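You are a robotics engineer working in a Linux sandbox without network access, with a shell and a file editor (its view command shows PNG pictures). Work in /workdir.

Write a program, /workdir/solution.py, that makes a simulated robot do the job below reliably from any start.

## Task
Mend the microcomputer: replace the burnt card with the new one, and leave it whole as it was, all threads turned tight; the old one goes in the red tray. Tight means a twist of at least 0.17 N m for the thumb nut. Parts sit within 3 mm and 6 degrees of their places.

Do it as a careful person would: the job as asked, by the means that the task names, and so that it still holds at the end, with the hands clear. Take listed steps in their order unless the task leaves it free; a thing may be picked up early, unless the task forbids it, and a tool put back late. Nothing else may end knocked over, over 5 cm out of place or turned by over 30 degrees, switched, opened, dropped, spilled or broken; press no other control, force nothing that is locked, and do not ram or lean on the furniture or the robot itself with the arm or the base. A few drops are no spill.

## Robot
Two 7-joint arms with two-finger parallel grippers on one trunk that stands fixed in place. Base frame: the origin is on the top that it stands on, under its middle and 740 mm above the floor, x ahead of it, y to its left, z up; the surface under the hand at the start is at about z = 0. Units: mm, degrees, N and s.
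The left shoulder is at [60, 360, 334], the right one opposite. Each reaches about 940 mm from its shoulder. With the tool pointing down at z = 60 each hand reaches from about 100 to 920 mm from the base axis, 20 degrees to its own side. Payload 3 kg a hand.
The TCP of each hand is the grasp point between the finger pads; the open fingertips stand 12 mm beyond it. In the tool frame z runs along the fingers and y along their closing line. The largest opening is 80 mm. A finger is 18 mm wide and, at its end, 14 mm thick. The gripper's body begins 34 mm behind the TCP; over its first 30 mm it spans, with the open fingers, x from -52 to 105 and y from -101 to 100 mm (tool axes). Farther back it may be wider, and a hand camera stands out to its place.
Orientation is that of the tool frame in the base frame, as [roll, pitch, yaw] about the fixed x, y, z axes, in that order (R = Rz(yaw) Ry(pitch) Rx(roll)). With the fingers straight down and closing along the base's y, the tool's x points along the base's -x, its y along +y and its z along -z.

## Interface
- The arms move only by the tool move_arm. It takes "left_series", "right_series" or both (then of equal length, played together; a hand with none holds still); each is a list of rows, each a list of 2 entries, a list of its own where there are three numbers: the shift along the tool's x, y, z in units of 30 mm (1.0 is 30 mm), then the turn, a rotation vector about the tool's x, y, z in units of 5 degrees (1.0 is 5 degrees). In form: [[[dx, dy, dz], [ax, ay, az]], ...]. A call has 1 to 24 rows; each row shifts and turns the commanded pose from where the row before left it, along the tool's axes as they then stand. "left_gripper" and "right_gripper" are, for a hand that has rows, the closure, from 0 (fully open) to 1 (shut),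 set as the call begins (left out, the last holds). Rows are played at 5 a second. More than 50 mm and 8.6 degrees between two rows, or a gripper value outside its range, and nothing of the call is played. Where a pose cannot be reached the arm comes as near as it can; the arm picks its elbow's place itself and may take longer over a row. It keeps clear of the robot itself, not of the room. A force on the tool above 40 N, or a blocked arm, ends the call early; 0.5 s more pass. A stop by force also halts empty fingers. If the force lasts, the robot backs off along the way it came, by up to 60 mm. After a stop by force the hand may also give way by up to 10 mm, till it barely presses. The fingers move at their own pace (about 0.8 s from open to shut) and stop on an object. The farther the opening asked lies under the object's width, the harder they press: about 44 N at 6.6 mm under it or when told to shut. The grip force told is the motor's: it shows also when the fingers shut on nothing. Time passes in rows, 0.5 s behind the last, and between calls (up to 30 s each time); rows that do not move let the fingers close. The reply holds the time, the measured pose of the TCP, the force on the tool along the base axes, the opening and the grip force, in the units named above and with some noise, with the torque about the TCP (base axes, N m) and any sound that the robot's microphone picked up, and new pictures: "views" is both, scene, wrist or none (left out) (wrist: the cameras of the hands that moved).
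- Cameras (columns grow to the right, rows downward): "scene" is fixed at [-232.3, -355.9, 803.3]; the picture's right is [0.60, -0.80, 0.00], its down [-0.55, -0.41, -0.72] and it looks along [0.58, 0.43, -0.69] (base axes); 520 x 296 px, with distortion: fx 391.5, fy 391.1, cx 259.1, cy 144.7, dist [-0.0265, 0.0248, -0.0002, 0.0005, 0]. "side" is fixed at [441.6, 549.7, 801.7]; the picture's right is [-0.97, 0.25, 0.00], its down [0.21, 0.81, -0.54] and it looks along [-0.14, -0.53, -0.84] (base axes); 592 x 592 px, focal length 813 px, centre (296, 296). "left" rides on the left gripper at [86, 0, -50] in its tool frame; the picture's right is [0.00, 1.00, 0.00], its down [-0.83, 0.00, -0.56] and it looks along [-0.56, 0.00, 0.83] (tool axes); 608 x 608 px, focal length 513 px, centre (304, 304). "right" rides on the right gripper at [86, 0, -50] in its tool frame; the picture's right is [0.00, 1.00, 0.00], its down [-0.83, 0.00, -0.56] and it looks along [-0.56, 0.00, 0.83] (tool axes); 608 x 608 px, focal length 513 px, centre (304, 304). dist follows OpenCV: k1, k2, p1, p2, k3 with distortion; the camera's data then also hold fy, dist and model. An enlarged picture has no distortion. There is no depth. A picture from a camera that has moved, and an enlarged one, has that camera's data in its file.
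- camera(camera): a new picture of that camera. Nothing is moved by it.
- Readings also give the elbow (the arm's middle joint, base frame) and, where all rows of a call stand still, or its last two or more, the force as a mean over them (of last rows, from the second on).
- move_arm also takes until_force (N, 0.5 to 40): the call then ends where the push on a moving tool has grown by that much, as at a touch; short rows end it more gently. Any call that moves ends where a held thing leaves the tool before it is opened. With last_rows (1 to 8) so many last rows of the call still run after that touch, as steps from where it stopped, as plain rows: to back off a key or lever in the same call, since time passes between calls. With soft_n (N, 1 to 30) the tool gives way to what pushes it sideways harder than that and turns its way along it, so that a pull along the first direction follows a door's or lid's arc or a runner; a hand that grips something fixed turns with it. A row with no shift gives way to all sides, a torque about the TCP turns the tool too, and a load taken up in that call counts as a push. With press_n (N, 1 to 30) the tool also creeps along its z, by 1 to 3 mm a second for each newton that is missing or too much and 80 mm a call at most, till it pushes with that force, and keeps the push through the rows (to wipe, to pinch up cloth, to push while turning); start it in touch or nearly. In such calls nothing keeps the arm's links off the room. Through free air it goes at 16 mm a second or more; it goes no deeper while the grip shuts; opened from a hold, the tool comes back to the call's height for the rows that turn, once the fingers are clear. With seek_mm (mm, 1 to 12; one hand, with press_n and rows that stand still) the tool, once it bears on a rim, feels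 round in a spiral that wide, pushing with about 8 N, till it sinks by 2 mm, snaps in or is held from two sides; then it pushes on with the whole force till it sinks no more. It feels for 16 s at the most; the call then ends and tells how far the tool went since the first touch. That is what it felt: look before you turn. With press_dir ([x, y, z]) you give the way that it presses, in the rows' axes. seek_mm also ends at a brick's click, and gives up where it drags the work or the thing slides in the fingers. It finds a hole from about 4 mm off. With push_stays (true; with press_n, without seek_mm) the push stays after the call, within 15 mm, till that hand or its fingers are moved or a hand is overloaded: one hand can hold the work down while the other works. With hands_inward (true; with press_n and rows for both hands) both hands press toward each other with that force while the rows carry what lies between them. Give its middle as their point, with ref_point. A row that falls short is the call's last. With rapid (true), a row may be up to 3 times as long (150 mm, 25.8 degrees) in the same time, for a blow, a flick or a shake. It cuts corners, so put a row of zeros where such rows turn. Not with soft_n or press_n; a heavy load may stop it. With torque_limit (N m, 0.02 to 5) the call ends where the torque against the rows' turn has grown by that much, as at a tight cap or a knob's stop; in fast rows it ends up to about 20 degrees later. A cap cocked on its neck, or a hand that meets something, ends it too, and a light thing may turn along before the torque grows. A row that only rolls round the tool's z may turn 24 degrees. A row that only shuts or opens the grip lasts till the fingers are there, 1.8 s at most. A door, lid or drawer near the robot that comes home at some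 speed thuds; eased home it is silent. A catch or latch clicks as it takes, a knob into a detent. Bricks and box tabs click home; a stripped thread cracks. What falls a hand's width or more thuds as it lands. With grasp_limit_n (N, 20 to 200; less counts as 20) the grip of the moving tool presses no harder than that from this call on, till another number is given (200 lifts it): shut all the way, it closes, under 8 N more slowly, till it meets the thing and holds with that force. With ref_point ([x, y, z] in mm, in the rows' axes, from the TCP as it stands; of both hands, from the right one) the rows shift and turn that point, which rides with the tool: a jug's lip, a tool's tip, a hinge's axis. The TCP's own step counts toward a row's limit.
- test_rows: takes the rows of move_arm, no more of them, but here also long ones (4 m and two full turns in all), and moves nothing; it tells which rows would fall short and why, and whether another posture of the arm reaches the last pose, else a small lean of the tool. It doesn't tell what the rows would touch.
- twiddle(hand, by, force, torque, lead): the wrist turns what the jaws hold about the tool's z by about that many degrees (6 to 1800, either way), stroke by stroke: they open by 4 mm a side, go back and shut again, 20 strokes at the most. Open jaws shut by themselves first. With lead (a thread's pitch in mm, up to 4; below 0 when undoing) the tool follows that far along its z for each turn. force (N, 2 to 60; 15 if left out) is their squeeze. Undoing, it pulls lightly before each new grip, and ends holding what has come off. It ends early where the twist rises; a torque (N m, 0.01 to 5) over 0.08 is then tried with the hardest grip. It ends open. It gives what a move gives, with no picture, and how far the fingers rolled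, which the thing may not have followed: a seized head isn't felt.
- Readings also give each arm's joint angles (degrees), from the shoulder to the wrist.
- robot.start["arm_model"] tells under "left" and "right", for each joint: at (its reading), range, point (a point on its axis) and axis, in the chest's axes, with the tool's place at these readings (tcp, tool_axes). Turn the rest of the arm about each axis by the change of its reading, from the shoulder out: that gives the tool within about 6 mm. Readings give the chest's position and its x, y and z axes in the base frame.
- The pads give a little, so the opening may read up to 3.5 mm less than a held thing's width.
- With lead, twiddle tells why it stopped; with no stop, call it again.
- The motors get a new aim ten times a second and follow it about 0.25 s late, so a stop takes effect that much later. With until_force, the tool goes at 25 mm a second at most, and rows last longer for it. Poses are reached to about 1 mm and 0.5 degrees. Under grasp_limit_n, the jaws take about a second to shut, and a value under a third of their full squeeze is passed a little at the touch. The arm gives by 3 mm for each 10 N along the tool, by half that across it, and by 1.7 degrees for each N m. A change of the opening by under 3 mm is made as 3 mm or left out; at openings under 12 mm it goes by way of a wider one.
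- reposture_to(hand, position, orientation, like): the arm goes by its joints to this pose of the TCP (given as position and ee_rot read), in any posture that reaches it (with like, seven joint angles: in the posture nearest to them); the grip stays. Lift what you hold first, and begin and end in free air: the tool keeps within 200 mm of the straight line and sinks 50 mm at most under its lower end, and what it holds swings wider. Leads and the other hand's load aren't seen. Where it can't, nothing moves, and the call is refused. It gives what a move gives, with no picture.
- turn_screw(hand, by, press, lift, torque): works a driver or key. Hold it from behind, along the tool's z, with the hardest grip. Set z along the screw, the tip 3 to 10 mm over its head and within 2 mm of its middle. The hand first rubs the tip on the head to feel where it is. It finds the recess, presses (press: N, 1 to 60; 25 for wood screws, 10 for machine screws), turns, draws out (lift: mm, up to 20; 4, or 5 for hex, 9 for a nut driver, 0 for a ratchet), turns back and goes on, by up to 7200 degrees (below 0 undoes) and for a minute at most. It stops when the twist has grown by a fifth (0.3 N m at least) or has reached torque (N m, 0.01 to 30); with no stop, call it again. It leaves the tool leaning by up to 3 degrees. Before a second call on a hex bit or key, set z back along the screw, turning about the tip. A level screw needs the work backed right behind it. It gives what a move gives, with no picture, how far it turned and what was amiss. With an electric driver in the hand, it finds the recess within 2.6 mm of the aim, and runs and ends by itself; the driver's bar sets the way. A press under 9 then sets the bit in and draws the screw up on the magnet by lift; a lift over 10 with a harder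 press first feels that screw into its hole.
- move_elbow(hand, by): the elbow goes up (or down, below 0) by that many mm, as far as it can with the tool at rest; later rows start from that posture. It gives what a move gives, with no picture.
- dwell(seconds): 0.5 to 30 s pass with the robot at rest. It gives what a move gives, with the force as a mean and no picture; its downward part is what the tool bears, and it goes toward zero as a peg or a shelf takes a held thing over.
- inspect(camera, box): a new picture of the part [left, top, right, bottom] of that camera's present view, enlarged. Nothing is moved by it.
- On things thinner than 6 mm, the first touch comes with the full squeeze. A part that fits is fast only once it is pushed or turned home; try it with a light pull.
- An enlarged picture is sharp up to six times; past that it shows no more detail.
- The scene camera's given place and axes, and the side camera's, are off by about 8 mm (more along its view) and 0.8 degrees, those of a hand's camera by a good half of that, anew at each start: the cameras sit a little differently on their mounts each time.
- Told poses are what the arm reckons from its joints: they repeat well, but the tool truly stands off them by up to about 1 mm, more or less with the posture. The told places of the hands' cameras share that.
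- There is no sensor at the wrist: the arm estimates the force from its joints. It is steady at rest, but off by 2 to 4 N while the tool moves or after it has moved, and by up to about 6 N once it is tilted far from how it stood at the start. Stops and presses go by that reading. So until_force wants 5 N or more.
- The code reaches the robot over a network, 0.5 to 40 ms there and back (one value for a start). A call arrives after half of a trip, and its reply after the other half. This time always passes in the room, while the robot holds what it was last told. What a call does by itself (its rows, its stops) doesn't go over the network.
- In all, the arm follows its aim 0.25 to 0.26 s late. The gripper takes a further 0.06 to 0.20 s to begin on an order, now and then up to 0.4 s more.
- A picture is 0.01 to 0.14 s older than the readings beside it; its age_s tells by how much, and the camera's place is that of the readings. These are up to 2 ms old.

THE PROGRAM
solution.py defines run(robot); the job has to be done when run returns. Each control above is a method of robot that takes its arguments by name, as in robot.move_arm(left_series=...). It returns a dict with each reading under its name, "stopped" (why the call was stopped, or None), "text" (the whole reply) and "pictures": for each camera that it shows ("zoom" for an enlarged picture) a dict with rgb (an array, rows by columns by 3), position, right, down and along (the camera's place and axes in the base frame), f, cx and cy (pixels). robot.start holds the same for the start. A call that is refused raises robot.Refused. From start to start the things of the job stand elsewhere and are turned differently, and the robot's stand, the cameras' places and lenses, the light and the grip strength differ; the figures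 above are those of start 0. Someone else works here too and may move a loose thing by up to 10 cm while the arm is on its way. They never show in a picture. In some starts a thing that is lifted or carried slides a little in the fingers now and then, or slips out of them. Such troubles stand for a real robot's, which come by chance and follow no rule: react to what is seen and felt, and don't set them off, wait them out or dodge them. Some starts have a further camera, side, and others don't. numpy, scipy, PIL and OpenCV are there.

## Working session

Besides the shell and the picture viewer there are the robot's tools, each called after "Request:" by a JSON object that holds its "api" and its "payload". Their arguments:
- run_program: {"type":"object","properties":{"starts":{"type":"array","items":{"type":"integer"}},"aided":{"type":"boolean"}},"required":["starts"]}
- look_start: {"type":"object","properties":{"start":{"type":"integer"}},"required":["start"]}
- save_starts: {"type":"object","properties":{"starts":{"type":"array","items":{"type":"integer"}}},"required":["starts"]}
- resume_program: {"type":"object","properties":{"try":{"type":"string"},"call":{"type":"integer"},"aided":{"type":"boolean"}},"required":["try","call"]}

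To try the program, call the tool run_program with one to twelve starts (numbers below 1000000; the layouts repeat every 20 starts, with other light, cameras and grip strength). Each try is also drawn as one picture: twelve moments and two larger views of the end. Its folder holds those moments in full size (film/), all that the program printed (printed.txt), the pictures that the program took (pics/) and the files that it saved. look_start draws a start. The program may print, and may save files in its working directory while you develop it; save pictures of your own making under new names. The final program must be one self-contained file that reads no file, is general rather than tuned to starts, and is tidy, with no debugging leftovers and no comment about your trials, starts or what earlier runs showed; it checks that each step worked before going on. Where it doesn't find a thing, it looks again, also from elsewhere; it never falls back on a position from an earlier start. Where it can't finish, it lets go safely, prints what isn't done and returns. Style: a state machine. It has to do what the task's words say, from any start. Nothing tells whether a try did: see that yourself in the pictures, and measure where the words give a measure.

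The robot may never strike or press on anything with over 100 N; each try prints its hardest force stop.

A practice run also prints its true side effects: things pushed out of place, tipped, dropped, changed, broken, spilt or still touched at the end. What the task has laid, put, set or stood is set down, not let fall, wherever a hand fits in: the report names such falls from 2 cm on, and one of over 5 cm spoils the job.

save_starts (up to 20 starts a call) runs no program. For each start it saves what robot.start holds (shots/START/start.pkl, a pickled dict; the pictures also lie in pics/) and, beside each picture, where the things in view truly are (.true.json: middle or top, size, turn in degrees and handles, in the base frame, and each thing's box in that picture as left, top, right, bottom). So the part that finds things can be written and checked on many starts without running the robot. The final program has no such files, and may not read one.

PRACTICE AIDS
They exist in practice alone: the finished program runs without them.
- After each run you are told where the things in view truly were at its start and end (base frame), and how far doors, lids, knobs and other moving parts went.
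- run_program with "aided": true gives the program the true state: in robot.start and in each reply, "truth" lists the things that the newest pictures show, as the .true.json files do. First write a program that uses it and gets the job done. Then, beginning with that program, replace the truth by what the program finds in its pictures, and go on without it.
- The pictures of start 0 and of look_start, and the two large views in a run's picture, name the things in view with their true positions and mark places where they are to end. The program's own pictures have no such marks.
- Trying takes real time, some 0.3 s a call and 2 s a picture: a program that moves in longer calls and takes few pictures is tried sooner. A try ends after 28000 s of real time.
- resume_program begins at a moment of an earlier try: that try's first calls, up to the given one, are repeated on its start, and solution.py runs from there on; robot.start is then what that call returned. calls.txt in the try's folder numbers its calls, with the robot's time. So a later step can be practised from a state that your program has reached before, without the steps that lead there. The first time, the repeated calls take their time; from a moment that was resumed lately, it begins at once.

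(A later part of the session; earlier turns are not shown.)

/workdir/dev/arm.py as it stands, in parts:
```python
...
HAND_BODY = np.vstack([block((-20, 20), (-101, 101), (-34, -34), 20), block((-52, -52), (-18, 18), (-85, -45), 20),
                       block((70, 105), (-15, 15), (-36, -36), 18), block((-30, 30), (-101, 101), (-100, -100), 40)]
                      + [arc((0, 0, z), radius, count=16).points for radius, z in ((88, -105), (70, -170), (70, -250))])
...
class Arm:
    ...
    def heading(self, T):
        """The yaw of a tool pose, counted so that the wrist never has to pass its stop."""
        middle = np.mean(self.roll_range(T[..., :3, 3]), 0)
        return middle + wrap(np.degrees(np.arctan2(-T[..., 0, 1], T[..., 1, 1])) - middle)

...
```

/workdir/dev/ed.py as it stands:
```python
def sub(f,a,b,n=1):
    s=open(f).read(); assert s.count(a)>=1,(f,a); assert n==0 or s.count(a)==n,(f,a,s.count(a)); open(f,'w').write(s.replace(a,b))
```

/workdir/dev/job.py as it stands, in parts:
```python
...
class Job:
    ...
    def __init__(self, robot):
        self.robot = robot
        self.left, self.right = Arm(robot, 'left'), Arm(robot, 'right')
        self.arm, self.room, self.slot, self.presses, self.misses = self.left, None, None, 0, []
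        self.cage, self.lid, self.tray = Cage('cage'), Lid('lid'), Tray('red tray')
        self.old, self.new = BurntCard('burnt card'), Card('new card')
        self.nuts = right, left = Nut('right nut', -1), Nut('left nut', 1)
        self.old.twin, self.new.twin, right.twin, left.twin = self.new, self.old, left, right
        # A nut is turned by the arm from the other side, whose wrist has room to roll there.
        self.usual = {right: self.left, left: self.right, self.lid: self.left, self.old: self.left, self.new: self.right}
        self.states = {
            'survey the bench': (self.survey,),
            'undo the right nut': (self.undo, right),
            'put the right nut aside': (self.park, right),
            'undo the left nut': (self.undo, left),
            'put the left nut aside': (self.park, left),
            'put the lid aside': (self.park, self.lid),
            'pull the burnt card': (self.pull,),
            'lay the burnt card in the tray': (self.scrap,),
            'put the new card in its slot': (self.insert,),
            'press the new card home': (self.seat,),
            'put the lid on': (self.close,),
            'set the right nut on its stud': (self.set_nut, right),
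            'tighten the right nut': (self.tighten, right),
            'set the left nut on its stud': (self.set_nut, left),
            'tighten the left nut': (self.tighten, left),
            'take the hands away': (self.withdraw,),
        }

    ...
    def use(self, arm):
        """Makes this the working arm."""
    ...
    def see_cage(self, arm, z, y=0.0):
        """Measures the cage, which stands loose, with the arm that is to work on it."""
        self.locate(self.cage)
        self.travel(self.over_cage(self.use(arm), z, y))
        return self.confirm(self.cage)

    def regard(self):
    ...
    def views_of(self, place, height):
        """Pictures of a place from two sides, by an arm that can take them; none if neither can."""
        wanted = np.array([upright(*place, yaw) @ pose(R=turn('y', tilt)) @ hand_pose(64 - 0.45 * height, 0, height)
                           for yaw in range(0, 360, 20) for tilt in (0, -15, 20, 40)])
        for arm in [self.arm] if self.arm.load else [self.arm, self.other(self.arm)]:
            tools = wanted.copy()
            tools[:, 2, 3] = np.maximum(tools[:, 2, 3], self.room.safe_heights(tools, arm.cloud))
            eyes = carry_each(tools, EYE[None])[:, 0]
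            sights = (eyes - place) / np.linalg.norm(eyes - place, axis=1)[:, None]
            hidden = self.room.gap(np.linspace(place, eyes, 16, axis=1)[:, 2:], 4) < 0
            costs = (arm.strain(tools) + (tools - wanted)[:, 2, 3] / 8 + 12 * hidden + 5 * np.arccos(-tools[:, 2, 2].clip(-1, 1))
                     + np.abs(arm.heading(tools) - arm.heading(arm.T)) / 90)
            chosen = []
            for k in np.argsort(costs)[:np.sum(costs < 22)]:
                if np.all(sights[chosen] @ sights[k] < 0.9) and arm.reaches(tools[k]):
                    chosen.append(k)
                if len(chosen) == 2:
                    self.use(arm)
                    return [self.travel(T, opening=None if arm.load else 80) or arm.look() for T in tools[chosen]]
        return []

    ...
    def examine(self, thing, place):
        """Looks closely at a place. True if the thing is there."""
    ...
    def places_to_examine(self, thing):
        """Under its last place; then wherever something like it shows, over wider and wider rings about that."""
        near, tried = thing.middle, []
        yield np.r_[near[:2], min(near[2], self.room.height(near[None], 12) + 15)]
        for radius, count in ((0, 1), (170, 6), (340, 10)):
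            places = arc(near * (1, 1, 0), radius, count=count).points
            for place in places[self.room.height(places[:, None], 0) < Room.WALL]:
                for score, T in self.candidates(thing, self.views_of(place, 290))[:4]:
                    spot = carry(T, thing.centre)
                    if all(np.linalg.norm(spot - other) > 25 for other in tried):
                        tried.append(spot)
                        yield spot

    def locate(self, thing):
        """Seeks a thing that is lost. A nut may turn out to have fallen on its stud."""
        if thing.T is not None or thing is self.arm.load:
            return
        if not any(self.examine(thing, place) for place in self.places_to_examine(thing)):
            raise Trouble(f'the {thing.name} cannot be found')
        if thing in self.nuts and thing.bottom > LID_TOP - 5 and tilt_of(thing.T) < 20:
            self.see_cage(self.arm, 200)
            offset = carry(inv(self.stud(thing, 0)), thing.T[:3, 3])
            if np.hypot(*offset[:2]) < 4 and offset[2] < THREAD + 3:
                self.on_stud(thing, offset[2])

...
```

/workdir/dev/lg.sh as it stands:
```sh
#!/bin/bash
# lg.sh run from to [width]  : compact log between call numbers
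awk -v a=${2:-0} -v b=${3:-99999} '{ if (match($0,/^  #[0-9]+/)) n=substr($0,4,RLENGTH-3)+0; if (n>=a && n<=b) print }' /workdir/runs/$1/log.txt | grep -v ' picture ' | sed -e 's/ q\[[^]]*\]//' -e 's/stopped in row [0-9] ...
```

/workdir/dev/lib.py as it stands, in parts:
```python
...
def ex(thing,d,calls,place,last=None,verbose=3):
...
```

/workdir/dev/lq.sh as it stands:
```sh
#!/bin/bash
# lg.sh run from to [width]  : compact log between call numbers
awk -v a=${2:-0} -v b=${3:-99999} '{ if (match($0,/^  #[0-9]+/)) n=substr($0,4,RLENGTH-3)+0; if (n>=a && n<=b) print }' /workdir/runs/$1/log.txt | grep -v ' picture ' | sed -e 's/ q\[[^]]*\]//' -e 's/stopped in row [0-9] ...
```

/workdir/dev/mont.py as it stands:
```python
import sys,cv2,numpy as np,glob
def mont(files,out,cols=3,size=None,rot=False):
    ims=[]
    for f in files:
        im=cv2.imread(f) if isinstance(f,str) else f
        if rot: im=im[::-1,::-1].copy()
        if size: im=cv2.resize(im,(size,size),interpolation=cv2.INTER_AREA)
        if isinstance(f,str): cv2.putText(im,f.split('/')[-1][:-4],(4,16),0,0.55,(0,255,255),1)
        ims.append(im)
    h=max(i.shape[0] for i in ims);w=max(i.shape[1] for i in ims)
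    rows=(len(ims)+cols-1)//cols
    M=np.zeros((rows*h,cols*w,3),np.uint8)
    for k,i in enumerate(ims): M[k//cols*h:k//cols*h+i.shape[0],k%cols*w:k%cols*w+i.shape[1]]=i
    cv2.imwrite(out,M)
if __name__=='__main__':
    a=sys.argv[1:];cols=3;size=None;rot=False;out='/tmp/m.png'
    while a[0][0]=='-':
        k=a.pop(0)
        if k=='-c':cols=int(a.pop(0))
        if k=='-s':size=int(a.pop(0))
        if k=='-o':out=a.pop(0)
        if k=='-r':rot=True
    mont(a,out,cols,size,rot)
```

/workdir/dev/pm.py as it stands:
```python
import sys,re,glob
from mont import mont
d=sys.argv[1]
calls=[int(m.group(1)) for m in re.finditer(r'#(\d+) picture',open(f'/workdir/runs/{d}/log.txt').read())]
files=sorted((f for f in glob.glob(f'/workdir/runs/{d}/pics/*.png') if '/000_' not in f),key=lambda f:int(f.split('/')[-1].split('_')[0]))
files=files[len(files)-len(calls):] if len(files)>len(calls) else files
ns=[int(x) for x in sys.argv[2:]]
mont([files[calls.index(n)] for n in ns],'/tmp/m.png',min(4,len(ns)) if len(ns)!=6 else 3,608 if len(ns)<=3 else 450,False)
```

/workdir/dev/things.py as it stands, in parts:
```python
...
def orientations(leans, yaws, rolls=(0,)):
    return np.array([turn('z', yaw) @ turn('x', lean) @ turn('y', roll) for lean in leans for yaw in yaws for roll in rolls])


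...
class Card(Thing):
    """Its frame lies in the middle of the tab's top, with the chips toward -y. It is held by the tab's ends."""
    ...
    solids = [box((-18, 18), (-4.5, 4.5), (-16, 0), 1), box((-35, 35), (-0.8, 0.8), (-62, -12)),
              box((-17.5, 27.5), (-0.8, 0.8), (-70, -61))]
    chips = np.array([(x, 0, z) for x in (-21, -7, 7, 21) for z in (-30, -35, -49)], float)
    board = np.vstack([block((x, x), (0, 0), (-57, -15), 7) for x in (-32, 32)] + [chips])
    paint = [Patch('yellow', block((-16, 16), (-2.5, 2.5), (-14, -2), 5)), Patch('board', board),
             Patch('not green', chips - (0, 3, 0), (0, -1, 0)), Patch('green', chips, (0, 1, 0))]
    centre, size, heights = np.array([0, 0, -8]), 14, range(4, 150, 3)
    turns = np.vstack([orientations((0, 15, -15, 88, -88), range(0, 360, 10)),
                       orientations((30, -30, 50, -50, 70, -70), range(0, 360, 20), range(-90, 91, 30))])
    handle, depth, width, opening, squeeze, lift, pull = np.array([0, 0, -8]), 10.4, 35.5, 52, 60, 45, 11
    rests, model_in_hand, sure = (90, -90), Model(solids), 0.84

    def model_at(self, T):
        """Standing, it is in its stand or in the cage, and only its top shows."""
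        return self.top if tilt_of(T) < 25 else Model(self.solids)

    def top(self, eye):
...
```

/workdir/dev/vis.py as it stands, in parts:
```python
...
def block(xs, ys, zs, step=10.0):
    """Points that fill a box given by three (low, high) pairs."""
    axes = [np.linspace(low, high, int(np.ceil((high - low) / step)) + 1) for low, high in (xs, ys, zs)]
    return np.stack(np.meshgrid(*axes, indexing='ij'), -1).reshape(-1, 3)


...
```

```bash
cd /workdir/dev; ./lg.sh 017_start61 215 290 200 | grep -v -E "in hand|TRUE (lid|.* nut)" | grep -v -E "refit (new|burnt)" | cut -c1-200 | head -90
```

```text
#215 t367.5 R travel<views_of<examine p[182.5 152.3 184.5] y-20.0 F[-1.4, -0.1, -0.3] T0.04 w80.0 
examine new card [ 94.68 184.28  67.74] 1.18 [88.83 185.19 75.59 | 0.59 -0.89 -5.48]
TRUE new card [ 88.8 185.2  40.6] err [-0.2 -0.8 -0.4] yaw -5.5/-96.0 tilt 0.0/1
grip right 26.5 [88.66 183.40 78.14 | -180 10 -95.48]
#217 t374.7 R travel<take<fetch p[94.4 174.2 189.3] y77.8 F[-1.4, 0.0, -0.3] T0.12 w52.1 
#218 t375.7 R travel<take<fetch p[88.1 175.3 149.9] y84.5 F[-0.9, -0.5, 0.2] T0.04 w52.1 
#219 t376.6 R go<travel<take p[88.3 175.6 122.5] y84.9 F[-1.3, -0.8, 0.5] T0.09 w52.1 
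TRUE new card [ 89.1 185.5  40.1] err [ 0.1 -0.5 -0.9] yaw -5.5/-96.0 tilt 0.0/1
#221 t377.6 R go<grasp<take p[88.0 177.8 111.2] y84.4 F[-1.6, -0.5, 0.8] T0.14 w52.1 
#222 t379.3 R feel<grasp<take p[89.7 182.9 83.8] y84.5 F[-1.5, -0.1, 1.8] T0.02 w52.1 
#223 t380.8 R feel<grasp<take p[89.0 183.0 77.7] y84.5 F[-0.7, -0.4, 1.3] T0.11 w52.1 
#224 t382.4 R shut<grasp<take p[88.8 182.9 77.9] y84.5 F[-0.6, -0.5, 0.8] T0.03 w35.0 
#225 t386.5 R feel<lift<take p[88.3 182.9 123.9] y84.5 F[-1.6, -0.9, -1.5] T-0.16 w35.0 
hold [-1.65 -0.59 3.18 | 171.40 -0.10 -90] lean -8.6 share 0.92
TRUE new card [ 89.2 185.5  86. ] err [ 0.2  0.5 -1. ] yaw -5.5/-96.0 tilt 0.8/1
#227 t387.4 R go<rise<travel p[88.4 182.9 130.7] y84.4 F[-1.7, -1.1, -1.9] T-0.27 w35.0 
#228 t389.8 R travel<insert p[179.8 51.8 193.1] y90.6 F[-2.2, -0.7, -1.1] T-0.04 w35.0 
refit cage [180.70 39.88 105 | 0 0 0.51] share 0.42 [0.43]
TROUBLE put the new card in its slot the cage is not where it was
STATE put the new card in its slot call 229
#230 t391.5 R travel<views_of<examine p[182.3 78.6 243.2] y120.2 F[-1.4, -1.0, -0.7] T-0.17 w35.0 
#232 t394.1 R travel<views_of<examine p[177.2 79.6 242.5] y40.2 F[-1.5, 0.4, -0.1] T-0.02 w35.0 
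refit cage [189.46 46.10 105 | 0 0 7.31] share 0.88 [0.87]
refit cage [189.46 46.10 105 | 0 0 7.31] share 0.88 [0.87]
refit cage [189.46 46.10 105 | 0 0 7.31] share 0.88 [0.87]
refit cage [189.46 46.10 105 | 0 0 7.32] share 0.88 [0.87]
refit cage [189.46 46.10 105 | 0 0 7.31] share 0.88 [0.87]
refit cage [189.47 46.10 105 | 0 0 7.31] share 0.88 [0.87]
refit cage [189.46 46.10 105 | 0 0 7.32] share 0.88 [0.87]
refit cage [189.46 46.10 105 | 0 0 7.32] share 0.88 [0.87]
refit cage [189.46 46.10 105 | 0 0 7.31] share 0.88 [0.87]
refit cage [189.46 46.10 105 | 0 0 7.32] share 0.88 [0.87]
examine cage [180.35  81.98  93.  ] 1.36 [189.46 46.10 105 | 0 0 7.31]
TRUE cage [189.5  46.1  58. ] err [ 0.5  0.1 -0. ] yaw 7.3/-83.0 tilt 0.0/0
#234 t398.6 R travel<insert p[185.5 62.7 203.2] y86.4 F[-0.1, 0.0, 0.1] T0.09 w0.0 the held thing left the tool; the commanded pose is now the measured one
TROUBLE put the new card in its slot the new card slipped out of the fingers
STATE put the new card in its slot call 234
#235 t400.2 R travel<views_of<examine p[187.9 61.5 267.3] y120.1 F[-1.1, -0.8, -0.8] T-0.05 w80.0 
#237 t402.8 R travel<views_of<examine p[183.7 62.4 266.7] y39.6 F[-1.2, 0.1, -0.6] T0.15 w80.0 
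examine new card [186.17  64.48 117.  ] 0.94 [155.83 82.15 87.91 | -107.48 60.21 40.03]
#239 t409.2 R travel<views_of<places_to_examine p[252.7 65.2 290.9] y180.5 F[-1.1, 0.5, 0.5] T-0.05 w80.0 
#241 t411.7 R travel<views_of<places_to_examine p[197.6 -1.1 289.2] y99.5 F[-0.5, 0.3, 1.0] T-0.05 w80.0 
#243 t415.8 R travel<views_of<examine p[174.2 69.4 252.1] y120.4 F[-1.4, -0.3, -0.6] T0.05 w80.0 
#245 t418.4 R travel<views_of<examine p[170.9 71.1 252.3] y39.7 F[-2.2, -0.1, 0.1] T0.04 w80.0 
examine new card [173.41  72.91 102.45] 0.92 [164.52 94.61 65.30 | -89.20 67.52 37]
#247 t423.9 R travel<views_of<places_to_examine p[345.3 85.0 289.3] y100.2 F[-0.9, -0.9, 0.6] T0.02 w80.0 
#249 t426.4 R travel<views_of<places_to_examine p[269.7 126.7 289.9] y19.7 F[-1.1, -2.0, 0.3] T-0.06 w80.0 
#251 t431.5 R travel<views_of<examine p[202.9 56.9 270.4] y100.6 F[-1.6, 1.0, 0.3] T0.15 w80.0 
#253 t434.2 R travel<views_of<examine p[197.3 59.5 269.3] y19.6 F[-1.6, -0.6, -0.3] T-0.05 w80.0 
examine new card [201.04  60.5  119.79] 0.87 [152.62 84.84 87.15 | -87.72 71.39 54.80]
#255 t440.2 R travel<views_of<examine p[232.8 -55.0 178.0] y120.4 F[-1.5, -0.4, -0.7] T-0.01 w80.0 
#257 t444.9 R travel<views_of<examine p[257.0 -34.7 175.5] y-20.3 F[-1.7, 0.5, -0.3] T0.24 w80.0 
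examine new card [211.88 -18.11  33.75] 0.48 [160.48 16.36 87.95 | -92.59 -4.39 97.71]
#259 t451.4 R travel<views_of<examine p[186.7 100.2 292.4] y120.1 F[-0.4, -0.5, -0.8] T-0.17 w80.0 
#261 t453.9 R travel<views_of<examine p[182.8 101.9 291.3] y39.6 F[-1.0, 0.3, -0.1] T0.0 w80.0 
examine new card [184.96 103.61 141.67] 0.92 [159.22 86.59 59.87 | -93.45 79.07 52.93]
#263 t459.3 R travel<views_of<examine p[174.3 78.8 225.9] y120.4 F[-0.1, -0.9, 0.3] T0.07 w80.0 
#265 t461.8 R travel<views_of<examine p[171.0 79.8 226.7] y39.8 F[-1.9, 0.1, 0.4] T0.07 w80.0 
examine new card [172.89  82.14  76.68] 0.91 [164.81 82.66 97.92 | -50 59.55 67.75]
#267 t466.7 R travel<views_of<places_to_examine p[209.8 97.5 263.2] y100.4 F[-1.7, -0.7, -0.3] T-0.12 w80.0 
#269 t468.8 R travel<views_of<places_to_examine p[318.0 186.0 261.3] y159.7 F[-1.2, 0.0, -0.8] T-0.01 w80.0 
#271 t473.7 R travel<views_of<places_to_examine p[145.3 60.1 262.9] y139.9 F[-1.5, 0.1, -0.8] T-0.12 w80.0 
#273 t479.1 R travel<views_of<places_to_examine p[174.6 149.8 265.1] y0.1 F[-1.1, -1.1, 0.1] T0.01 w80.0 
#275 t487.2 R travel<views_of<places_to_examine p[177.1 4.1 263.3] y154.3 F[-1.1, 0.3, -0.6] T-0.08 w80.0 
#276 t488.5 R travel<views_of<places_to_examine p[177.1 -20.7 262.3] y180.3 F[-0.3, -0.6, 0.8] T-0.08 w80.0 
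#278 t491.4 R travel<views_of<places_to_examine p[110.8 100.1 262.1] y239.5 F[-1.4, -0.2, -0.4] T0.0 w80.0 
#280 t497.4 R travel<views_of<examine p[233.2 49.6 174.5] y160.1 F[-1.9, 0.2, -0.1] T0.03 w80.0 
#282 t499.7 R travel<views_of<examine p[261.7 77.0 167.6] y220.0 F[-0.7, -0.2, 0.4] T0.09 w80.0 
examine new card [229.34  50.24  23.9 ] 0.64 [205.77 74.51 54.93 | 95.67 31.27 174.52]
#284 t502.8 R travel<views_of<places_to_examine p[248.3 -82.3 289.7] y199.9 F[-1.3, -0.7, -0.3] T0.03 w80.0 
#286 t506.7 R travel<views_of<places_to_examine p[192.2 -68.7 295.9] y80.2 F[-0.6, -0.8, 0.4] T0.05 w80.0 
#288 t513.8 R travel<views_of<examine p[186.3 137.8 181.8] y200.1 F[-1.2, -0.6, 0.2] T0.22 w80.0 
#290 t519.1 R travel<views_of<examine p[147.3 124.7 186.7] y15.2 F[-0.3, -1.2, -0.3] T0.0 w80.0 
```

```bash
cd /workdir/dev; ./lq.sh 017_start61 290 375 170 | grep -v -E "travel<views_of|raise_elbow" | head -50; python pm.py 017_start61 236 238 264 266 289 291
```

```text
examine new card [146.8  123.23  37.07] 0.79 [154.19 77.90 97.24 | 57.10 32.12 -168.13]
examine new card [-133.86 -400.73   67.32] 0 None
#293 t524.7 R travel<withdraw<use p[189.9 46.2 360.7] y97.8 F[-2.1, 0.4, -0.9] T-0.19 w80.0 
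#294 t527.5 R swing<stand_by<withdraw p[440.4 -359.2 400.3] y0.0 F[-1.0, 0.1, 0.5] T0.13 w80.0 
#295 t530.7 R swing<stand_by<withdraw p[110.7 -947.3 399.8] y-84.9 F[-0.8, 0.4, 0.0] T-0.02 w80.0 
#296 t534.6 L swing<use<views_of p[440.8 360.5 400.2] y0.1 F[0.2, 1.1, 0.8] T0.1 w80.0 
#297 t537.2 L swing<use<views_of p[188.9 46.2 359.4] y-82.8 F[0.9, 0.8, 1.0] T0.16 w80.0 
TROUBLE put the new card in its slot the left hand did not get where it was sent
#302 t548.1 L travel<back_off p[190.2 45.8 279.3] y-83.1 F[1.1, 0.4, 0.7] T0.08 w80.0 
#303 t549.5 L swing<back_off p[190.0 46.3 300.3] y-82.5 F[0.5, 1.0, 0.0] T0.02 w80.0 
STATE put the new card in its slot call 303
#304 t550.4 L travel<withdraw<use p[188.9 46.7 360.0] y-83.0 F[0.7, 0.7, -0.2] T0.01 w80.0 
#305 t553.0 L swing<stand_by<withdraw p[440.1 360.7 400.0] y0.2 F[0.3, 0.4, -0.3] T0.03 w80.0 
#306 t556.3 L swing<stand_by<withdraw p[110.9 948.2 399.6] y85.1 F[1.8, 1.1, 0.1] T0.03 w80.0 
#307 t560.1 R swing<use<insert p[440.8 -360.0 399.7] y0.0 F[-1.4, -1.6, -0.5] T0.09 w80.0 
#308 t562.8 R swing<use<insert p[189.6 46.3 360.1] y97.2 F[-1.4, -1.0, -0.8] T0.12 w80.0 
examine new card [186.17  64.48 117.  ] 1.35 [163.55 74.62 109.17 | -3.01 -29 -8.04]
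TRUE new card [180.1  70.4  78.6] err [ 1.1 -0.6 -0.4] yaw -8.0/-100.0 tilt 29.1/28
grip right 70.1 [162.65 76.70 111.31 | -150.36 -11.36 -104.43]
#313 t571.3 R travel<take<fetch p[142.8 89.3 149.6] y82.5 F[-1.5, -0.4, 0.9] T0.4 w52.1 
TRUE new card [179.5  70.2  77.9] err [ 0.5 -0.8 -1.1] yaw -8.2/-100.0 tilt 28.2/28
#315 t572.3 R go<grasp<take p[147.8 85.2 141.9] y81.4 F[-1.9, 0.1, 0.9] T0.08 w52.1 
#316 t574.0 R feel<grasp<take p[159.6 77.6 115.7] y81.9 F[-1.4, 0.4, 0.9] T0.25 w52.1 
#317 t575.3 R feel<grasp<take p[162.6 76.9 110.8] y81.7 F[-1.4, 0.4, 0.6] T0.27 w52.1 
#318 t576.9 R shut<grasp<take p[162.7 77.4 112.4] y81.5 F[-3.1, -0.7, 4.8] T0.12 w35.0 
#319 t581.0 R feel<lift<take p[163.0 76.0 157.1] y81.9 F[-1.0, -0.8, -1.1] T0.21 w35.0 
hold [1.60 -0.11 3.98 | -169.71 0.89 -90.01] lean 10.3 share 0.82
TRUE new card [180.9  69.6 123.4] err [ 0.9 -0.4 -0.6] yaw -7.9/-100.0 tilt 28.9/29
#321 t582.6 R go<rise<travel p[162.6 75.8 198.4] y81.8 F[-1.2, -0.3, -1.0] T0.02 w35.0 
#322 t584.4 R travel<insert p[187.4 62.4 194.2] y97.3 F[-0.5, -0.3, -0.7] T0.11 w35.0 
#324 t586.6 R go<descend<insert p[187.7 62.1 154.5] y96.7 F[-0.7, -0.6, 0.6] T0.25 w35.0 
hold [1.46 -0.45 4.06 | -169.66 0.82 -89.63] lean 10.3 share 0.77
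TRUE new card [188.3  60.  115.8] err [ 0.3  0.  -1.2] yaw 6.5/-84.0 tilt 0.1/0
#327 t588.3 R go<insert p[187.5 61.8 146.9] y96.7 F[-1.1, 0.0, -0.2] T0.2 w35.0 
#328 t593.6 R feel<insert p[187.1 62.3 105.1] y97.3 F[-0.5, -2.5, 0.5] T0.17 w35.0 TOUCH
STATE press the new card home call 328
#329 t596.1 R seat p[187.1 62.5 103.9] y97.0 F[-3.5, -13.2, 28.2] T0.11 w35.0 heard: snap
#330 t597.2 R seat p[187.3 62.2 103.9] y97.1 F[1.4, -5.4, 5.0] T0.14 w35.0 
TRUE new card [188.   60.1  65.2] err [-0.   0.1 -0.8] yaw 6.9/-84.0 tilt 0.0/0
#331 t598.6 R open<release<seat p[187.2 62.1 103.7] y97.1 F[-0.5, -0.8, -0.1] T0.25 w52.1 
#332 t599.9 R go<release<seat p[186.5 71.0 146.8] y97.6 F[-1.2, -0.6, 0.0] T0.05 w52.1 
#333 t600.6 R go<rise<travel p[186.5 70.4 149.9] y97.6 F[-1.3, -0.7, -0.5] T-0.06 w52.1 
#334 t602.2 R travel<see_cage<seat p[189.5 46.8 165.2] y96.7 F[-0.5, -0.3, -0.1] T-0.02 w52.1 
seated True [0.02 -0.67 0.78 | 0 -0.13 0] 0.9838709677419355
TRUE new card [188.   59.6  66.4] err [-0.  -0.4  0.4] yaw 6.9/-84.0 tilt 0.1/0
STATE put the lid on call 335
grip left 1.1 [437.28 515.84 17.66 | 180 0 90.45]
#336 t604.4 R travel<withdraw<use p[189.3 46.1 360.1] y96.8 F[-0.3, -0.7, -0.2] T0.12 w52.1 
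#337 t606.9 R swing<stand_by<withdraw p[439.6 -360.3 400.0] y-0.2 F[-1.0, 0.8, -0.9] T0.12 w52.1 
#338 t610.7 R swing<stand_by<withdraw p[112.3 -948.1 399.8] y-84.8 F[-1.5, -0.1, -0.9] T0.11 w52.1 Traceback (most recent call last):
  File "/workdir/dev/pm.py", line 8, in <module>
    mont([files[calls.index(n)] for n in ns],'/tmp/m.png',min(4,len(ns)) if len(ns)!=6 else 3,608 if len(ns)<=3 else 450,False)
                ~~~~~~~~~~~^^^
ValueError: 291 is not in list
```

View /tmp/m.png

```text
The path /tmp/m.png does not exist. Please provide a valid path.
```

```bash
cd /workdir/dev; grep -E "#(29[0-9]|30[0-9]|31[0-2]) " ../runs/017_start61/log.txt | cut -c1-220 | tail -16; python pm.py 017_start61 236 238 264 266 310 312
```

```text
  #297 t537.2 L swing<use<views_of p[188.9 46.2 359.4] y-82.8 F[0.9, 0.8, 1.0] T0.16 w80.0 q[68, -39, 0, 150, 0, 68, -14] 
  #298 t539.5 L travel<views_of<examine p[112.9 -156.5 151.7] y-119.9 F[1.3, 0.3, 1.7] T0.15 w80.0 q[81, 9, 2, 140, 25, 19, -58] 
  #299 picture {'camera': 'left'}
  #300 t544.4 L travel<views_of<examine p[176.1 -188.5 335.3] y-16.8 F[1.5, 1.4, -0.2] T0.32 w80.0 q[85, 14, -18, 99, 29, 89, 43] left hand out of reach, approached as far as the arm can: row 22 (row 22: the arm would me
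  #301 t545.1 L travel<views_of<examine p[176.0 -188.1 336.6] y-16.8 F[1.3, 1.4, -0.2] T0.28 w80.0 q[85, 14, -18, 99, 28, 89, 43] left hand out of reach, approached as far as the arm can: row 1 (row 1: the arm would meet
  #302 t548.1 L travel<back_off p[190.2 45.8 279.3] y-83.1 F[1.1, 0.4, 0.7] T0.08 w80.0 q[87, -36, -20, 159, -14, 55, -4] 
  #303 t549.5 L swing<back_off p[190.0 46.3 300.3] y-82.5 F[0.5, 1.0, 0.0] T0.02 w80.0 q[66, -35, 1, 157, 0, 58, -15] 
  #304 t550.4 L travel<withdraw<use p[188.9 46.7 360.0] y-83.0 F[0.7, 0.7, -0.2] T0.01 w80.0 q[66, -39, 1, 151, 0, 68, -16] 
  #305 t553.0 L swing<stand_by<withdraw p[440.1 360.7 400.0] y0.2 F[0.3, 0.4, -0.3] T0.03 w80.0 q[0, -32, 0, 139, 0, 72, 0] 
  #306 t556.3 L swing<stand_by<withdraw p[110.9 948.2 399.6] y85.1 F[1.8, 1.1, 0.1] T0.03 w80.0 q[-85, 5, 0, 101, 0, 73, 0] 
  #307 t560.1 R swing<use<insert p[440.8 -360.0 399.7] y0.0 F[-1.4, -1.6, -0.5] T0.09 w80.0 q[0, -32, 0, 139, 0, 72, 0] 
  #308 t562.8 R swing<use<insert p[189.6 46.3 360.1] y97.2 F[-1.4, -1.0, -0.8] T0.12 w80.0 q[70, -22, 1, 137, 0, 64, -25] 
  #309 t564.0 R travel<views_of<examine p[187.7 60.7 266.7] y120.1 F[-2.3, 0.3, 1.0] T0.16 w80.0 q[73, -13, 0, 144, 0, 49, -47] 
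  #310 picture {'camera': 'right'}
  #311 t566.5 R travel<views_of<examine p[183.4 62.4 266.8] y39.9 F[-0.7, -0.4, 0.6] T0.08 w80.0 q[62, -13, 10, 144, 3, 49, 31] 
  #312 picture {'camera': 'right'}
```

View /tmp/m.png

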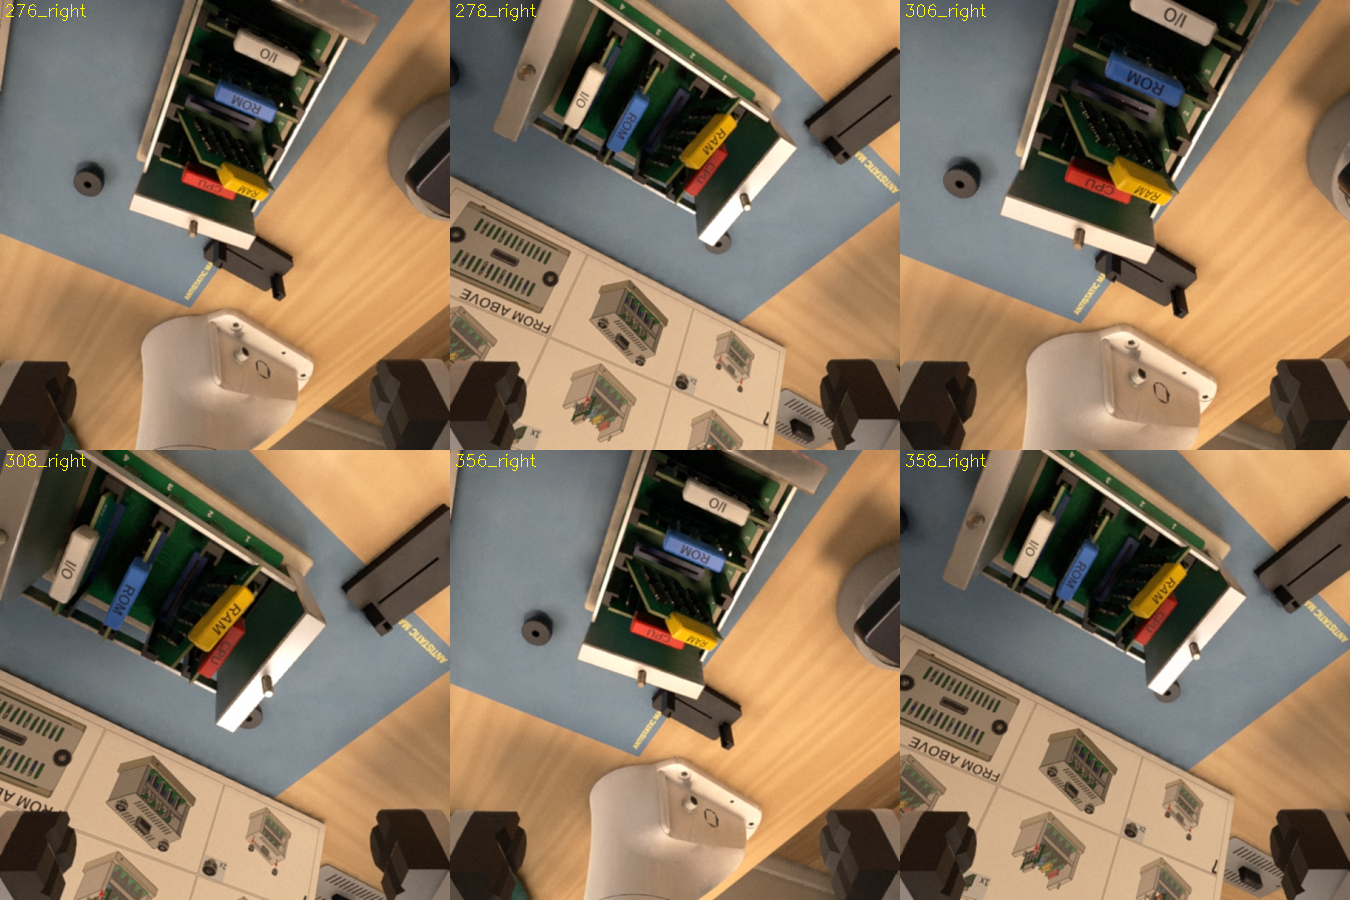

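```bash
cd /workdir/dev; python - <<'EOF'
from ed import sub
sub('things.py', """                       orientations((30, -30, 50, -50, 70, -70), range(0, 360, 20), range(-90, 91, 30))])""",
"""                       orientations((0, 15, -15), range(0, 360, 15), (-70, -45, -30, -15, 15, 30, 45, 70)),
                       orientations((30, -30, 50, -50, 70, -70), range(0, 360, 20), range(-90, 91, 30))])""")
sub('arm.py', """block((70, 105), (-15, 15), (-36, -36), 18), block""", """block((66, 110), (-24, 24), (-62, -36), 26), block""")
sub('job.py', """                    if all(np.linalg.norm(spot - other) > 25 for other in tried):""",
"""                    if np.linalg.norm(spot - place) < 220 and all(np.linalg.norm(spot - other) > 25 for other in tried):""")
sub('job.py', """                     + np.abs(arm.heading(tools) - arm.heading(arm.T)) / 90)
            chosen = []""", """                     + np.abs(arm.heading(tools) - arm.heading(arm.T)) / 90
                     + 2 * sum(np.linalg.norm(eyes - eye, axis=1) < 40 for eye in self.looked_from))
            chosen = []""")
sub('job.py', """                    self.use(arm)
                    return [self.travel""", """                    self.use(arm)
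                    self.looked_from += list(eyes[chosen])
                    return [self.travel""")
sub('job.py', """        if not any(self.examine(thing, place)""", """        self.looked_from = []
        if not any(self.examine(thing, place)""")
sub('job.py', "        self.arm, self.room, self.slot, self.presses, self.misses = self.left, None, None, 0, []\n",
"        self.arm, self.room, self.slot, self.presses = self.left, None, None, 0\n        self.misses, self.looked_from = [], []\n")
EOF
./py <<'EOF'
from lib import *
for calls,place in [((236,238),(186,64,117)),((244,246),(173,73,102)),((252,254),(201,60,120)),((260,262),(185,103,141)),((264,266),(173,82,77)),((310,312),(186,64,117))]:
    ex(Card('c'),'017_start61',calls,place,verbose=2)
EOF
```

```text
017_start61 (236, 238) t 1.8 2.6
   1.12 score 0.84 merit 0.70 [163.70 75.06 109.02 | -4.71 -31.39 -7.99] tilt 32
   0.96 score 0.84 merit 0.54 [177.17 88.64 84.74 | 56.03 75.18 129.12] tilt 82
017_start61 (244, 246) t 1.7 2.5
   1.01 score 0.83 merit 0.60 [158.39 89.50 65.69 | -72.97 74.27 74.05] tilt 85
   0.95 score 0.82 merit 0.54 [161.96 84.89 87.62 | -105.80 60.99 26.43] tilt 98
017_start61 (252, 254) t 1.7 2.4
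   0.92 score 0.82 merit 0.51 [163.63 75.84 108.06 | -12.11 -33.11 -6.46] tilt 35
   0.92 score 0.82 merit 0.50 [151.35 82.78 89.06 | -49.67 70.69 98.40] tilt 78
017_start61 (260, 262) t 1.7 2.4
   1.00 score 0.82 merit 0.59 [151.79 82.51 80.22 | 56.81 -82.34 -87.84] tilt 86
   0.99 score 0.82 merit 0.58 [156.56 82.37 61.40 | -28.51 79.78 129.30] tilt 81
017_start61 (264, 266) t 1.7 2.5
   1.21 score 0.84 merit 0.79 [163.69 74.34 109.47 | -2.40 -28.47 -8.12] tilt 29
   0.94 score 0.83 merit 0.52 [164.21 78.32 98.93 | -13.34 -43.39 -7.19] tilt 45
017_start61 (310, 312) t 1.7 2.5
   1.10 score 0.81 merit 0.69 [163.50 74.85 108.68 | -4.65 -31.32 -7.89] tilt 32
   0.95 score 0.82 merit 0.54 [155.19 87.26 88.40 | 39.63 67.25 142.19] tilt 73
```

```bash
cd /workdir/dev; grep -E "^STATE|TROUBLE" ../runs/017_start55/log.txt | cut -c1-110 | sed -n 10,20p; grep -v -E "refit|in hand|TRUE (lid|.* nut)|picture" ../runs/017_start55/log.txt | awk '/STATE lay the burnt/,/STATE press/' | cut -c1-250 | head -64
```

```text
STATE pull the burnt card call 164
STATE lay the burnt card in the tray call 180
TROUBLE lay the burnt card in the tray the left hand did not get where it was sent
STATE lay the burnt card in the tray call 193
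TROUBLE lay the burnt card in the tray the burnt card is not where it was
STATE lay the burnt card in the tray call 197
TROUBLE lay the burnt card in the tray the left hand did not get where it was sent
STATE lay the burnt card in the tray call 205
STATE put the new card in its slot call 209
TROUBLE put the new card in its slot the right hand did not get where it was sent
STATE put the new card in its slot call 222
STATE lay the burnt card in the tray call 180
    lay [135.24 -188.12 58.63 | 180.00 20.00 114.47]
  #181 t300.7 L go<rise<travel p[179.0 -2.1 189.8] y-90.1 F[0.8, 1.2, 0.0] T-0.26 w35.0 q[105, -2, -30, 141, -8, 64, -9] 
  #182 t303.4 L travel<scrap p[135.4 -188.3 102.7] y-65.7 F[1.5, 1.4, -0.4] T-0.04 w35.0 q[110, 23, -23, 137, 19, 2, 5] 
    TRUE red tray [ 140.3 -199.9    4. ] err [ 0.3 -0.9 -0. ] yaw 24.3/114.0 tilt 0.0/None
  #184 t305.6 L feel<lower<scrap p[135.8 -188.4 68.8] y-65.6 F[0.6, 1.3, 1.3] T0.17 w35.0 q[104, 28, -17, 136, 21, -2, 4] 
  #185 t308.3 L feel<lower<scrap p[136.0 -189.6 61.5] y-65.2 F[0.7, 0.8, 1.5] T0.0 w35.0 q[102, 29, -15, 135, 21, -3, 4] stopped in row 11 (left hand): the force on the tool changed by as much as was asked; the commanded pose now lies on the row's li
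    TRUE burnt card [ 144.9 -210.7   32.2] err [-0.1 -0.7  2.2] yaw 24.9/-65.0 tilt 45.0/43
  #186 t309.2 L open<release<scrap p[136.0 -189.5 61.4] y-65.2 F[0.8, 1.0, 0.3] T0.01 w51.9 q[102, 29, -15, 135, 21, -3, 4] 
  #187 t310.1 L go<release<scrap p[133.6 -183.5 75.3] y-65.2 F[-0.5, -0.5, 0.3] T0.04 w51.9 q[105, 26, -17, 137, 21, -2, 4] left hand out of reach, approached as far as the arm can: row 2 (row 2: the arm would meet the robot's body; short by 7.0 mm a
  #188 t311.2 L go<release<scrap p[135.5 -189.6 61.4] y-65.1 F[-0.3, 1.3, 1.4] T0.15 w51.9 q[102, 29, -15, 135, 21, -3, 4] 
TROUBLE lay the burnt card in the tray the left hand did not get where it was sent
  #189 t313.8 L feel<back_off p[136.2 -190.0 106.1] y-65.2 F[0.0, 2.0, 0.0] T-0.17 w51.9 q[110, 23, -23, 137, 19, 2, 6] 
  #190 t314.7 L go<rise<travel p[136.2 -190.1 150.1] y-65.2 F[0.0, -0.1, 0.0] T-0.05 w51.9 q[118, 17, -33, 138, 13, 8, 10] 
  #191 t316.9 L travel<back_off p[178.7 -10.5 280.0] y-90.0 F[-0.2, 1.0, 1.1] T0.0 w51.9 q[108, -29, -35, 151, -20, 54, -1] 
  #192 t317.8 L raise_elbow<travel<back_off p[179.0 -10.9 280.2] y-90.0 F[-0.1, 1.1, 1.4] T-0.08 w51.9 q[104, -27, -31, 151, -17, 54, -3] left hand out of reach, approached as far as the arm can: row 1
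  #193 t319.5 L swing<back_off p[179.8 -10.4 299.8] y-90.1 F[0.1, 0.7, -0.2] T-0.05 w51.9 q[70, -25, 1, 150, 0, 55, -18] 
STATE lay the burnt card in the tray call 193
    grip left 23.9 [134.97 -188.74 61.28 | 179.44 -24.99 -64.90]
  #194 t324.9 L travel<take<scrap p[127.2 -171.3 149.4] y-245.0 F[0.6, 1.3, 1.3] T0.01 w51.9 q[79, 12, -2, 140, -54, 4, -114] 
  #195 t326.0 L go<travel<take p[127.6 -170.8 102.4] y-244.9 F[-0.6, 1.3, 0.8] T0.1 w51.9 q[87, 20, -12, 135, -72, 0, -95] 
TROUBLE lay the burnt card in the tray the burnt card is not where it was
  #197 t328.4 L feel<back_off p[127.5 -171.4 146.7] y-245.0 F[-1.8, 1.5, -1.3] T-0.19 w51.9 q[79, 13, -2, 139, -57, 4, -111] 
STATE lay the burnt card in the tray call 197
  #198 t329.2 L go<rise<travel p[127.4 -171.5 150.0] y-244.9 F[-1.7, 1.7, -1.1] T-0.11 w51.9 q[78, 12, -2, 139, -56, 5, -112] 
  #199 t334.6 L travel<views_of<examine p[143.5 -163.4 188.5] y-138.8 F[0.0, 0.6, 0.7] T-0.03 w79.9 q[73, 7, 6, 133, 12, 34, -69] 
  #200 t335.7 L travel<views_of<examine p[146.6 -162.1 196.0] y-120.1 F[0.3, 0.3, 1.0] T-0.09 w79.9 q[72, 5, 7, 138, 20, 27, -57] 
  #202 t339.2 L travel<views_of<examine p[189.6 -206.2 349.5] y-55.0 F[0.9, 0.6, 1.9] T-0.08 w79.9 q[78, 18, -4, 89, 8, 92, 17] left hand out of reach, approached as far as the arm can: row 15 (row 15: the arm would meet the other arm; short by 3.0 m
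  #203 t348.3 L travel<views_of<examine p[147.8 -162.4 196.5] y-120.2 F[0.8, -0.4, 1.4] T0.01 w79.9 q[70, 5, 9, 138, 19, 26, -57] 
TROUBLE lay the burnt card in the tray the left hand did not get where it was sent
  #204 t350.2 L travel<back_off p[179.2 -10.8 280.4] y-89.8 F[1.2, 1.7, 1.1] T0.07 w79.9 q[66, -24, 5, 151, 3, 52, -20] 
  #205 t351.1 L swing<back_off p[179.2 -11.1 300.4] y-89.9 F[1.1, 0.8, 0.5] T-0.1 w79.9 q[70, -25, 1, 149, 0, 55, -18] 
STATE lay the burnt card in the tray call 205
  #206 t352.8 L travel<views_of<examine p[147.4 -161.1 194.1] y-120.1 F[1.0, 2.0, 0.9] T0.08 w79.9 q[78, 5, 1, 138, 21, 26, -58] 
  #208 t355.0 L travel<views_of<examine p[168.6 -198.2 195.7] y-180.1 F[1.0, 1.6, 2.1] T-0.04 w79.9 q[72, 15, 3, 119, 17, 50, -116] 
    examine burnt card [ 126.11 -198.35   51.36] 1.34 [131.44 -185.00 9.31 | -86.13 -1.26 27.29]
    TRUE burnt card [ 147.5 -216.     6.9] err [-0.5 -0.  -0.1] yaw 27.3/-63.0 tilt 86.1/86
STATE put the new card in its slot call 209
  #210 t360.0 L travel<withdraw<use p[179.1 -10.8 359.4] y-89.9 F[0.6, 1.4, 0.4] T-0.14 w79.9 q[63, -29, 7, 143, 4, 65, -21] 
  #211 t362.5 L swing<stand_by<withdraw p[439.9 360.4 400.3] y-0.1 F[-0.3, 1.0, 1.6] T-0.07 w79.9 q[0, -32, 0, 140, 0, 72, 0] 
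  #212 t365.7 L swing<stand_by<withdraw p[111.0 947.5 399.7] y84.9 F[1.3, 0.3, 2.1] T-0.08 w79.9 q[-85, 5, 0, 102, 0, 72, 0] 
  #213 t368.8 R swing<use<insert p[439.8 -359.4 399.8] y-0.2 F[-2.9, 0.1, -0.4] T0.05 w35.7 q[0, -32, 0, 139, 0, 72, 0] 
  #214 t371.6 R swing<use<insert p[179.2 -10.3 359.4] y90.0 F[-0.9, -0.6, 0.4] T-0.03 w35.7 q[71, -33, 0, 146, 0, 66, -18] 
  #215 t373.4 R travel<views_of<examine p[149.4 130.8 212.9] y120.3 F[-2.2, 1.0, -1.8] T-0.01 w79.9 q[83, -1, -4, 143, 20, 28, -59] 
  #217 t377.7 R travel<views_of<examine p[215.4 200.0 185.7] y19.9 F[-1.6, 1.0, -1.9] T-0.02 w79.9 q[73, 32, -9, 95, 31, 85, 31] 
    examine new card [127.84 167.76  68.3 ] 1.26 [127.53 170.74 75.95 | 1.04 -0.61 4.51]
    TRUE new card [127.5 170.7  41. ] err [-0.5 -0.3 -0. ] yaw 4.5/-86.0 tilt 0.0/1
    grip right 17.4 [127.53 170.74 78.35 | 180.00 0.00 -85.49]
  #219 t381.0 R travel<take<fetch p[194.6 193.2 216.0] y37.0 F[-3.1, 1.1, -2.3] T0.02 w51.9 q[79, 26, -10, 98, 20, 83, 24] right hand out of reach, approached as far as the arm can: row 5 (row 5: the arm would meet the other arm; short by 44.0 mm and
  #220 t383.8 R travel<take<fetch p[216.1 199.7 184.8] y20.0 F[-2.9, -0.2, -0.9] T-0.14 w51.9 q[73, 32, -9, 95, 32, 85, 31] 
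TROUBLE put the new card in its slot the right hand did not get where it was sent
  #221 t387.1 R travel<back_off p[178.8 -10.4 279.4] y90.3 F[-1.7, -0.3, -0.6] T0.02 w51.9 q[82, -28, -11, 154, -7, 53, -13] 
  #222 t388.2 R swing<back_off p[179.5 -10.9 300.1] y90.1 F[-2.6, -0.7, -0.9] T-0.11 w51.9 q[69, -29, 1, 153, 0, 56, -19] 
STATE put the new card in its slot call 222
    grip left 53.0 [127.88 166.36 78.37 | 180.00 -25.00 94.51]
  #223 t389.3 R travel<withdraw<use p[179.4 -11.1 359.9] y90.1 F[-2.3, -0.2, 0.3] T-0.01 w51.9 q[69, -33, 1, 146, 0, 66, -19] 
  #224 t392.0 R swing<stand_by<withdraw p[439.7 -360.5 400.1] y0.0 F[0.6, 0.5, -1.5] T0.05 w51.9 q[0, -32, 0, 139, 0, 72, 0] 
  #225 t395.3 R swing<stand_by<withdraw p[110.8 -947.8 399.9] y-84.8 F[-1.6, 1.0, 0.1] T0.1 w51.9 q[-86, 5, 1, 102, 0, 72, 0] 
  #226 t398.4 L swing<use<take p[439.8 359.4 400.4] y-0.1 F[0.8, 1.8, 0.9] T0.0 w79.9 q[0, -32, 0, 139, 0, 72, 0] 
  #227 t401.2 L swing<use<take p[179.1 -10.1 360.2] y-89.7 F[0.6, 2.3, 0.5] T0.03 w79.9 q[71, -29, 0, 143, 0, 65, -17] 
  #228 t403.5 L travel<take<fetch p[129.6 147.7 150.5] y-85.7 F[1.6, 1.2, 1.1] T-0.08 w51.9 q[68, -22, 6, 170, -2, 56, -9] 
  #229 t404.4 L go<travel<take p[130.1 147.2 119.0] y-85.6 F[1.2, 1.2, 0.6] T-0.12 w51.9 q[67, -15, 7, 170, -3, 48, -7] 
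    TRUE new card [127.4 170.2  40.8] err [-0.6 -0.8 -0.2] yaw 4.5/-86.0 tilt 0.0/1
  #231 t405.2 L go<grasp<take p[128.6 150.6 110.1] y-85.6 F[1.9, 1.6, 1.5] T0.08 w51.9 q[67, -13, 7, 171, -3, 46, -7] 
```

```bash
cd /workdir/dev; grep -B6 -A12 "TROUBLE" ../runs/017_start47/log.txt | sed -e 's/ q\[[^]]*\]//' | cut -c1-170; echo; grep -v -E "refit|picture|TRUE .* nut" ../runs/017_start42/log.txt | grep -B16 -A4 "TROUBLE" | sed -e 's/ q\[[^]]*\]//' | cut -c1-170
```

```text
STATE lay the burnt card in the tray call 180
    lay [244.57 -86.11 63.04 | 180.00 15.00 118.06]
  #181 t301.9 L go<rise<travel p[279.2 101.6 189.9] y-90.5 F[-2.2, 0.9, -3.0] T-0.18 w35.0 
  #182 t304.6 L travel<scrap p[245.0 -86.6 107.5] y-61.9 F[-1.3, 1.0, 2.0] T-0.05 w35.0 
  #183 picture {'camera': 'left'}
    refit red tray [248.51 -93.16 0.00 | 0.00 0.00 8.07] share 0.39 [0.85]
TROUBLE lay the burnt card in the tray the red tray is not where it was
  #184 t308.8 L feel<lift<back_off p[245.6 -87.1 152.4] y-62.0 F[-1.4, -1.9, -1.2] T-0.14 w35.0 
  #185 picture {'camera': 'left'}
    in hand [3.50 0.42 4.28 | 155.01 -0.18 89.74] share 0.90
    hold [3.50 0.42 4.28 | 155.01 -0.18 89.74] lean 25.0 share 0.90
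    TRUE burnt card [ 255.5 -104.8  120.6] err [ 0.5  0.2 -1.4] yaw 28.2/-62.0 tilt 40.1/40
STATE lay the burnt card in the tray call 185
  #186 t310.9 L travel<views_of<examine p[248.7 -89.9 166.9] y-99.6 F[-1.0, -0.7, -0.9] T-0.13 w35.0 
  #187 picture {'camera': 'left'}
  #188 t313.5 L travel<views_of<examine p[244.9 -91.9 167.3] y-20.6 F[-1.0, 0.3, -0.2] T0.01 w35.0 
  #189 picture {'camera': 'left'}
    refit red tray [248.08 -92.89 0.00 | 0.00 0.00 8.07] share 0.76 [0.93]
    refit red tray [248.08 -92.89 0.00 | 0.00 0.00 8.07] share 0.76 [0.93]

  #242 t399.7 L go<rise<travel p[451.9 275.2 46.7] y-89.5 F[0.2, 0.6, -1.2] T-0.37 w13.8 
  #243 t402.8 L travel<close p[278.7 90.5 149.0] y-90.3 F[-1.3, 2.0, -2.6] T-0.31 w13.8 
    in hand [-0.21 -0.13 14.89 | 179.95 0.03 89.67] share 0.98
    hold [-0.21 -0.13 14.89 | 179.95 0.03 89.67] lean 0.0 share 0.98
    TRUE lid [278.6  90.3 144.6] err [-0.4  0.3  0.6] yaw 0.0/-90.0 tilt 0.4/0
  #245 t404.0 L go<close p[278.7 90.4 137.7] y-90.8 F[-1.4, 2.2, -2.6] T-0.04 w13.8 
  #246 t405.7 L feel<close p[278.5 91.0 131.3] y-91.2 F[-2.2, 2.5, -1.3] T0.17 w13.8 stopped in row 6 (left hand): the force on the tool changed by as much as was asked; 
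    spot [452.00 276.00 0.00 | 0.00 0.00 -90.00]
  #247 t406.8 L go<rise<travel p[278.4 91.0 149.3] y-91.3 F[-1.0, 2.7, -1.3] T-0.34 w13.8 
  #248 t409.9 L travel<touch_bench<put_down p[451.9 276.1 47.3] y-89.8 F[-0.1, 0.9, -0.5] T-0.34 w13.8 
  #249 t411.4 L feel<lower<touch_bench p[451.9 276.2 26.4] y-89.8 F[-0.6, 1.9, 0.4] T-0.18 w13.8 
  #250 t414.1 L feel<lower<touch_bench p[452.4 276.4 17.7] y-90.2 F[1.0, 2.4, 1.1] T-0.29 w13.8 stopped in row 11 (left hand): the force on the tool changed by as much as
    TRUE lid [452.3 276.2  13.3] err [-0.7  0.2  0.3] yaw 0.1/-90.0 tilt 0.0/0
  #251 t415.0 L open<release<put_down p[452.4 276.4 17.6] y-90.2 F[0.9, 2.0, 2.0] T-0.23 w33.8 
  #252 t416.4 L go<release<put_down p[451.8 276.7 62.5] y-90.3 F[0.0, 1.6, 0.6] T-0.26 w33.8 
    TRUE lid [452.2 276.1  13.2] err [-0.8  0.1  0.2] yaw 0.1/-90.0 tilt 0.0/0
TROUBLE put the lid on the lid does not go over the studs
  #254 t417.7 L open<back_off p[452.1 276.6 62.3] y-90.2 F[0.1, 1.8, 0.5] T-0.26 w43.8 
  #255 t420.0 L feel<back_off p[451.9 276.1 107.4] y-90.2 F[1.7, 0.1, -0.1] T-0.51 w43.8 
STATE put the lid on call 255
    grip left 3.5 [452.22 276.13 17.74 | 180.00 0.00 90.07]
```

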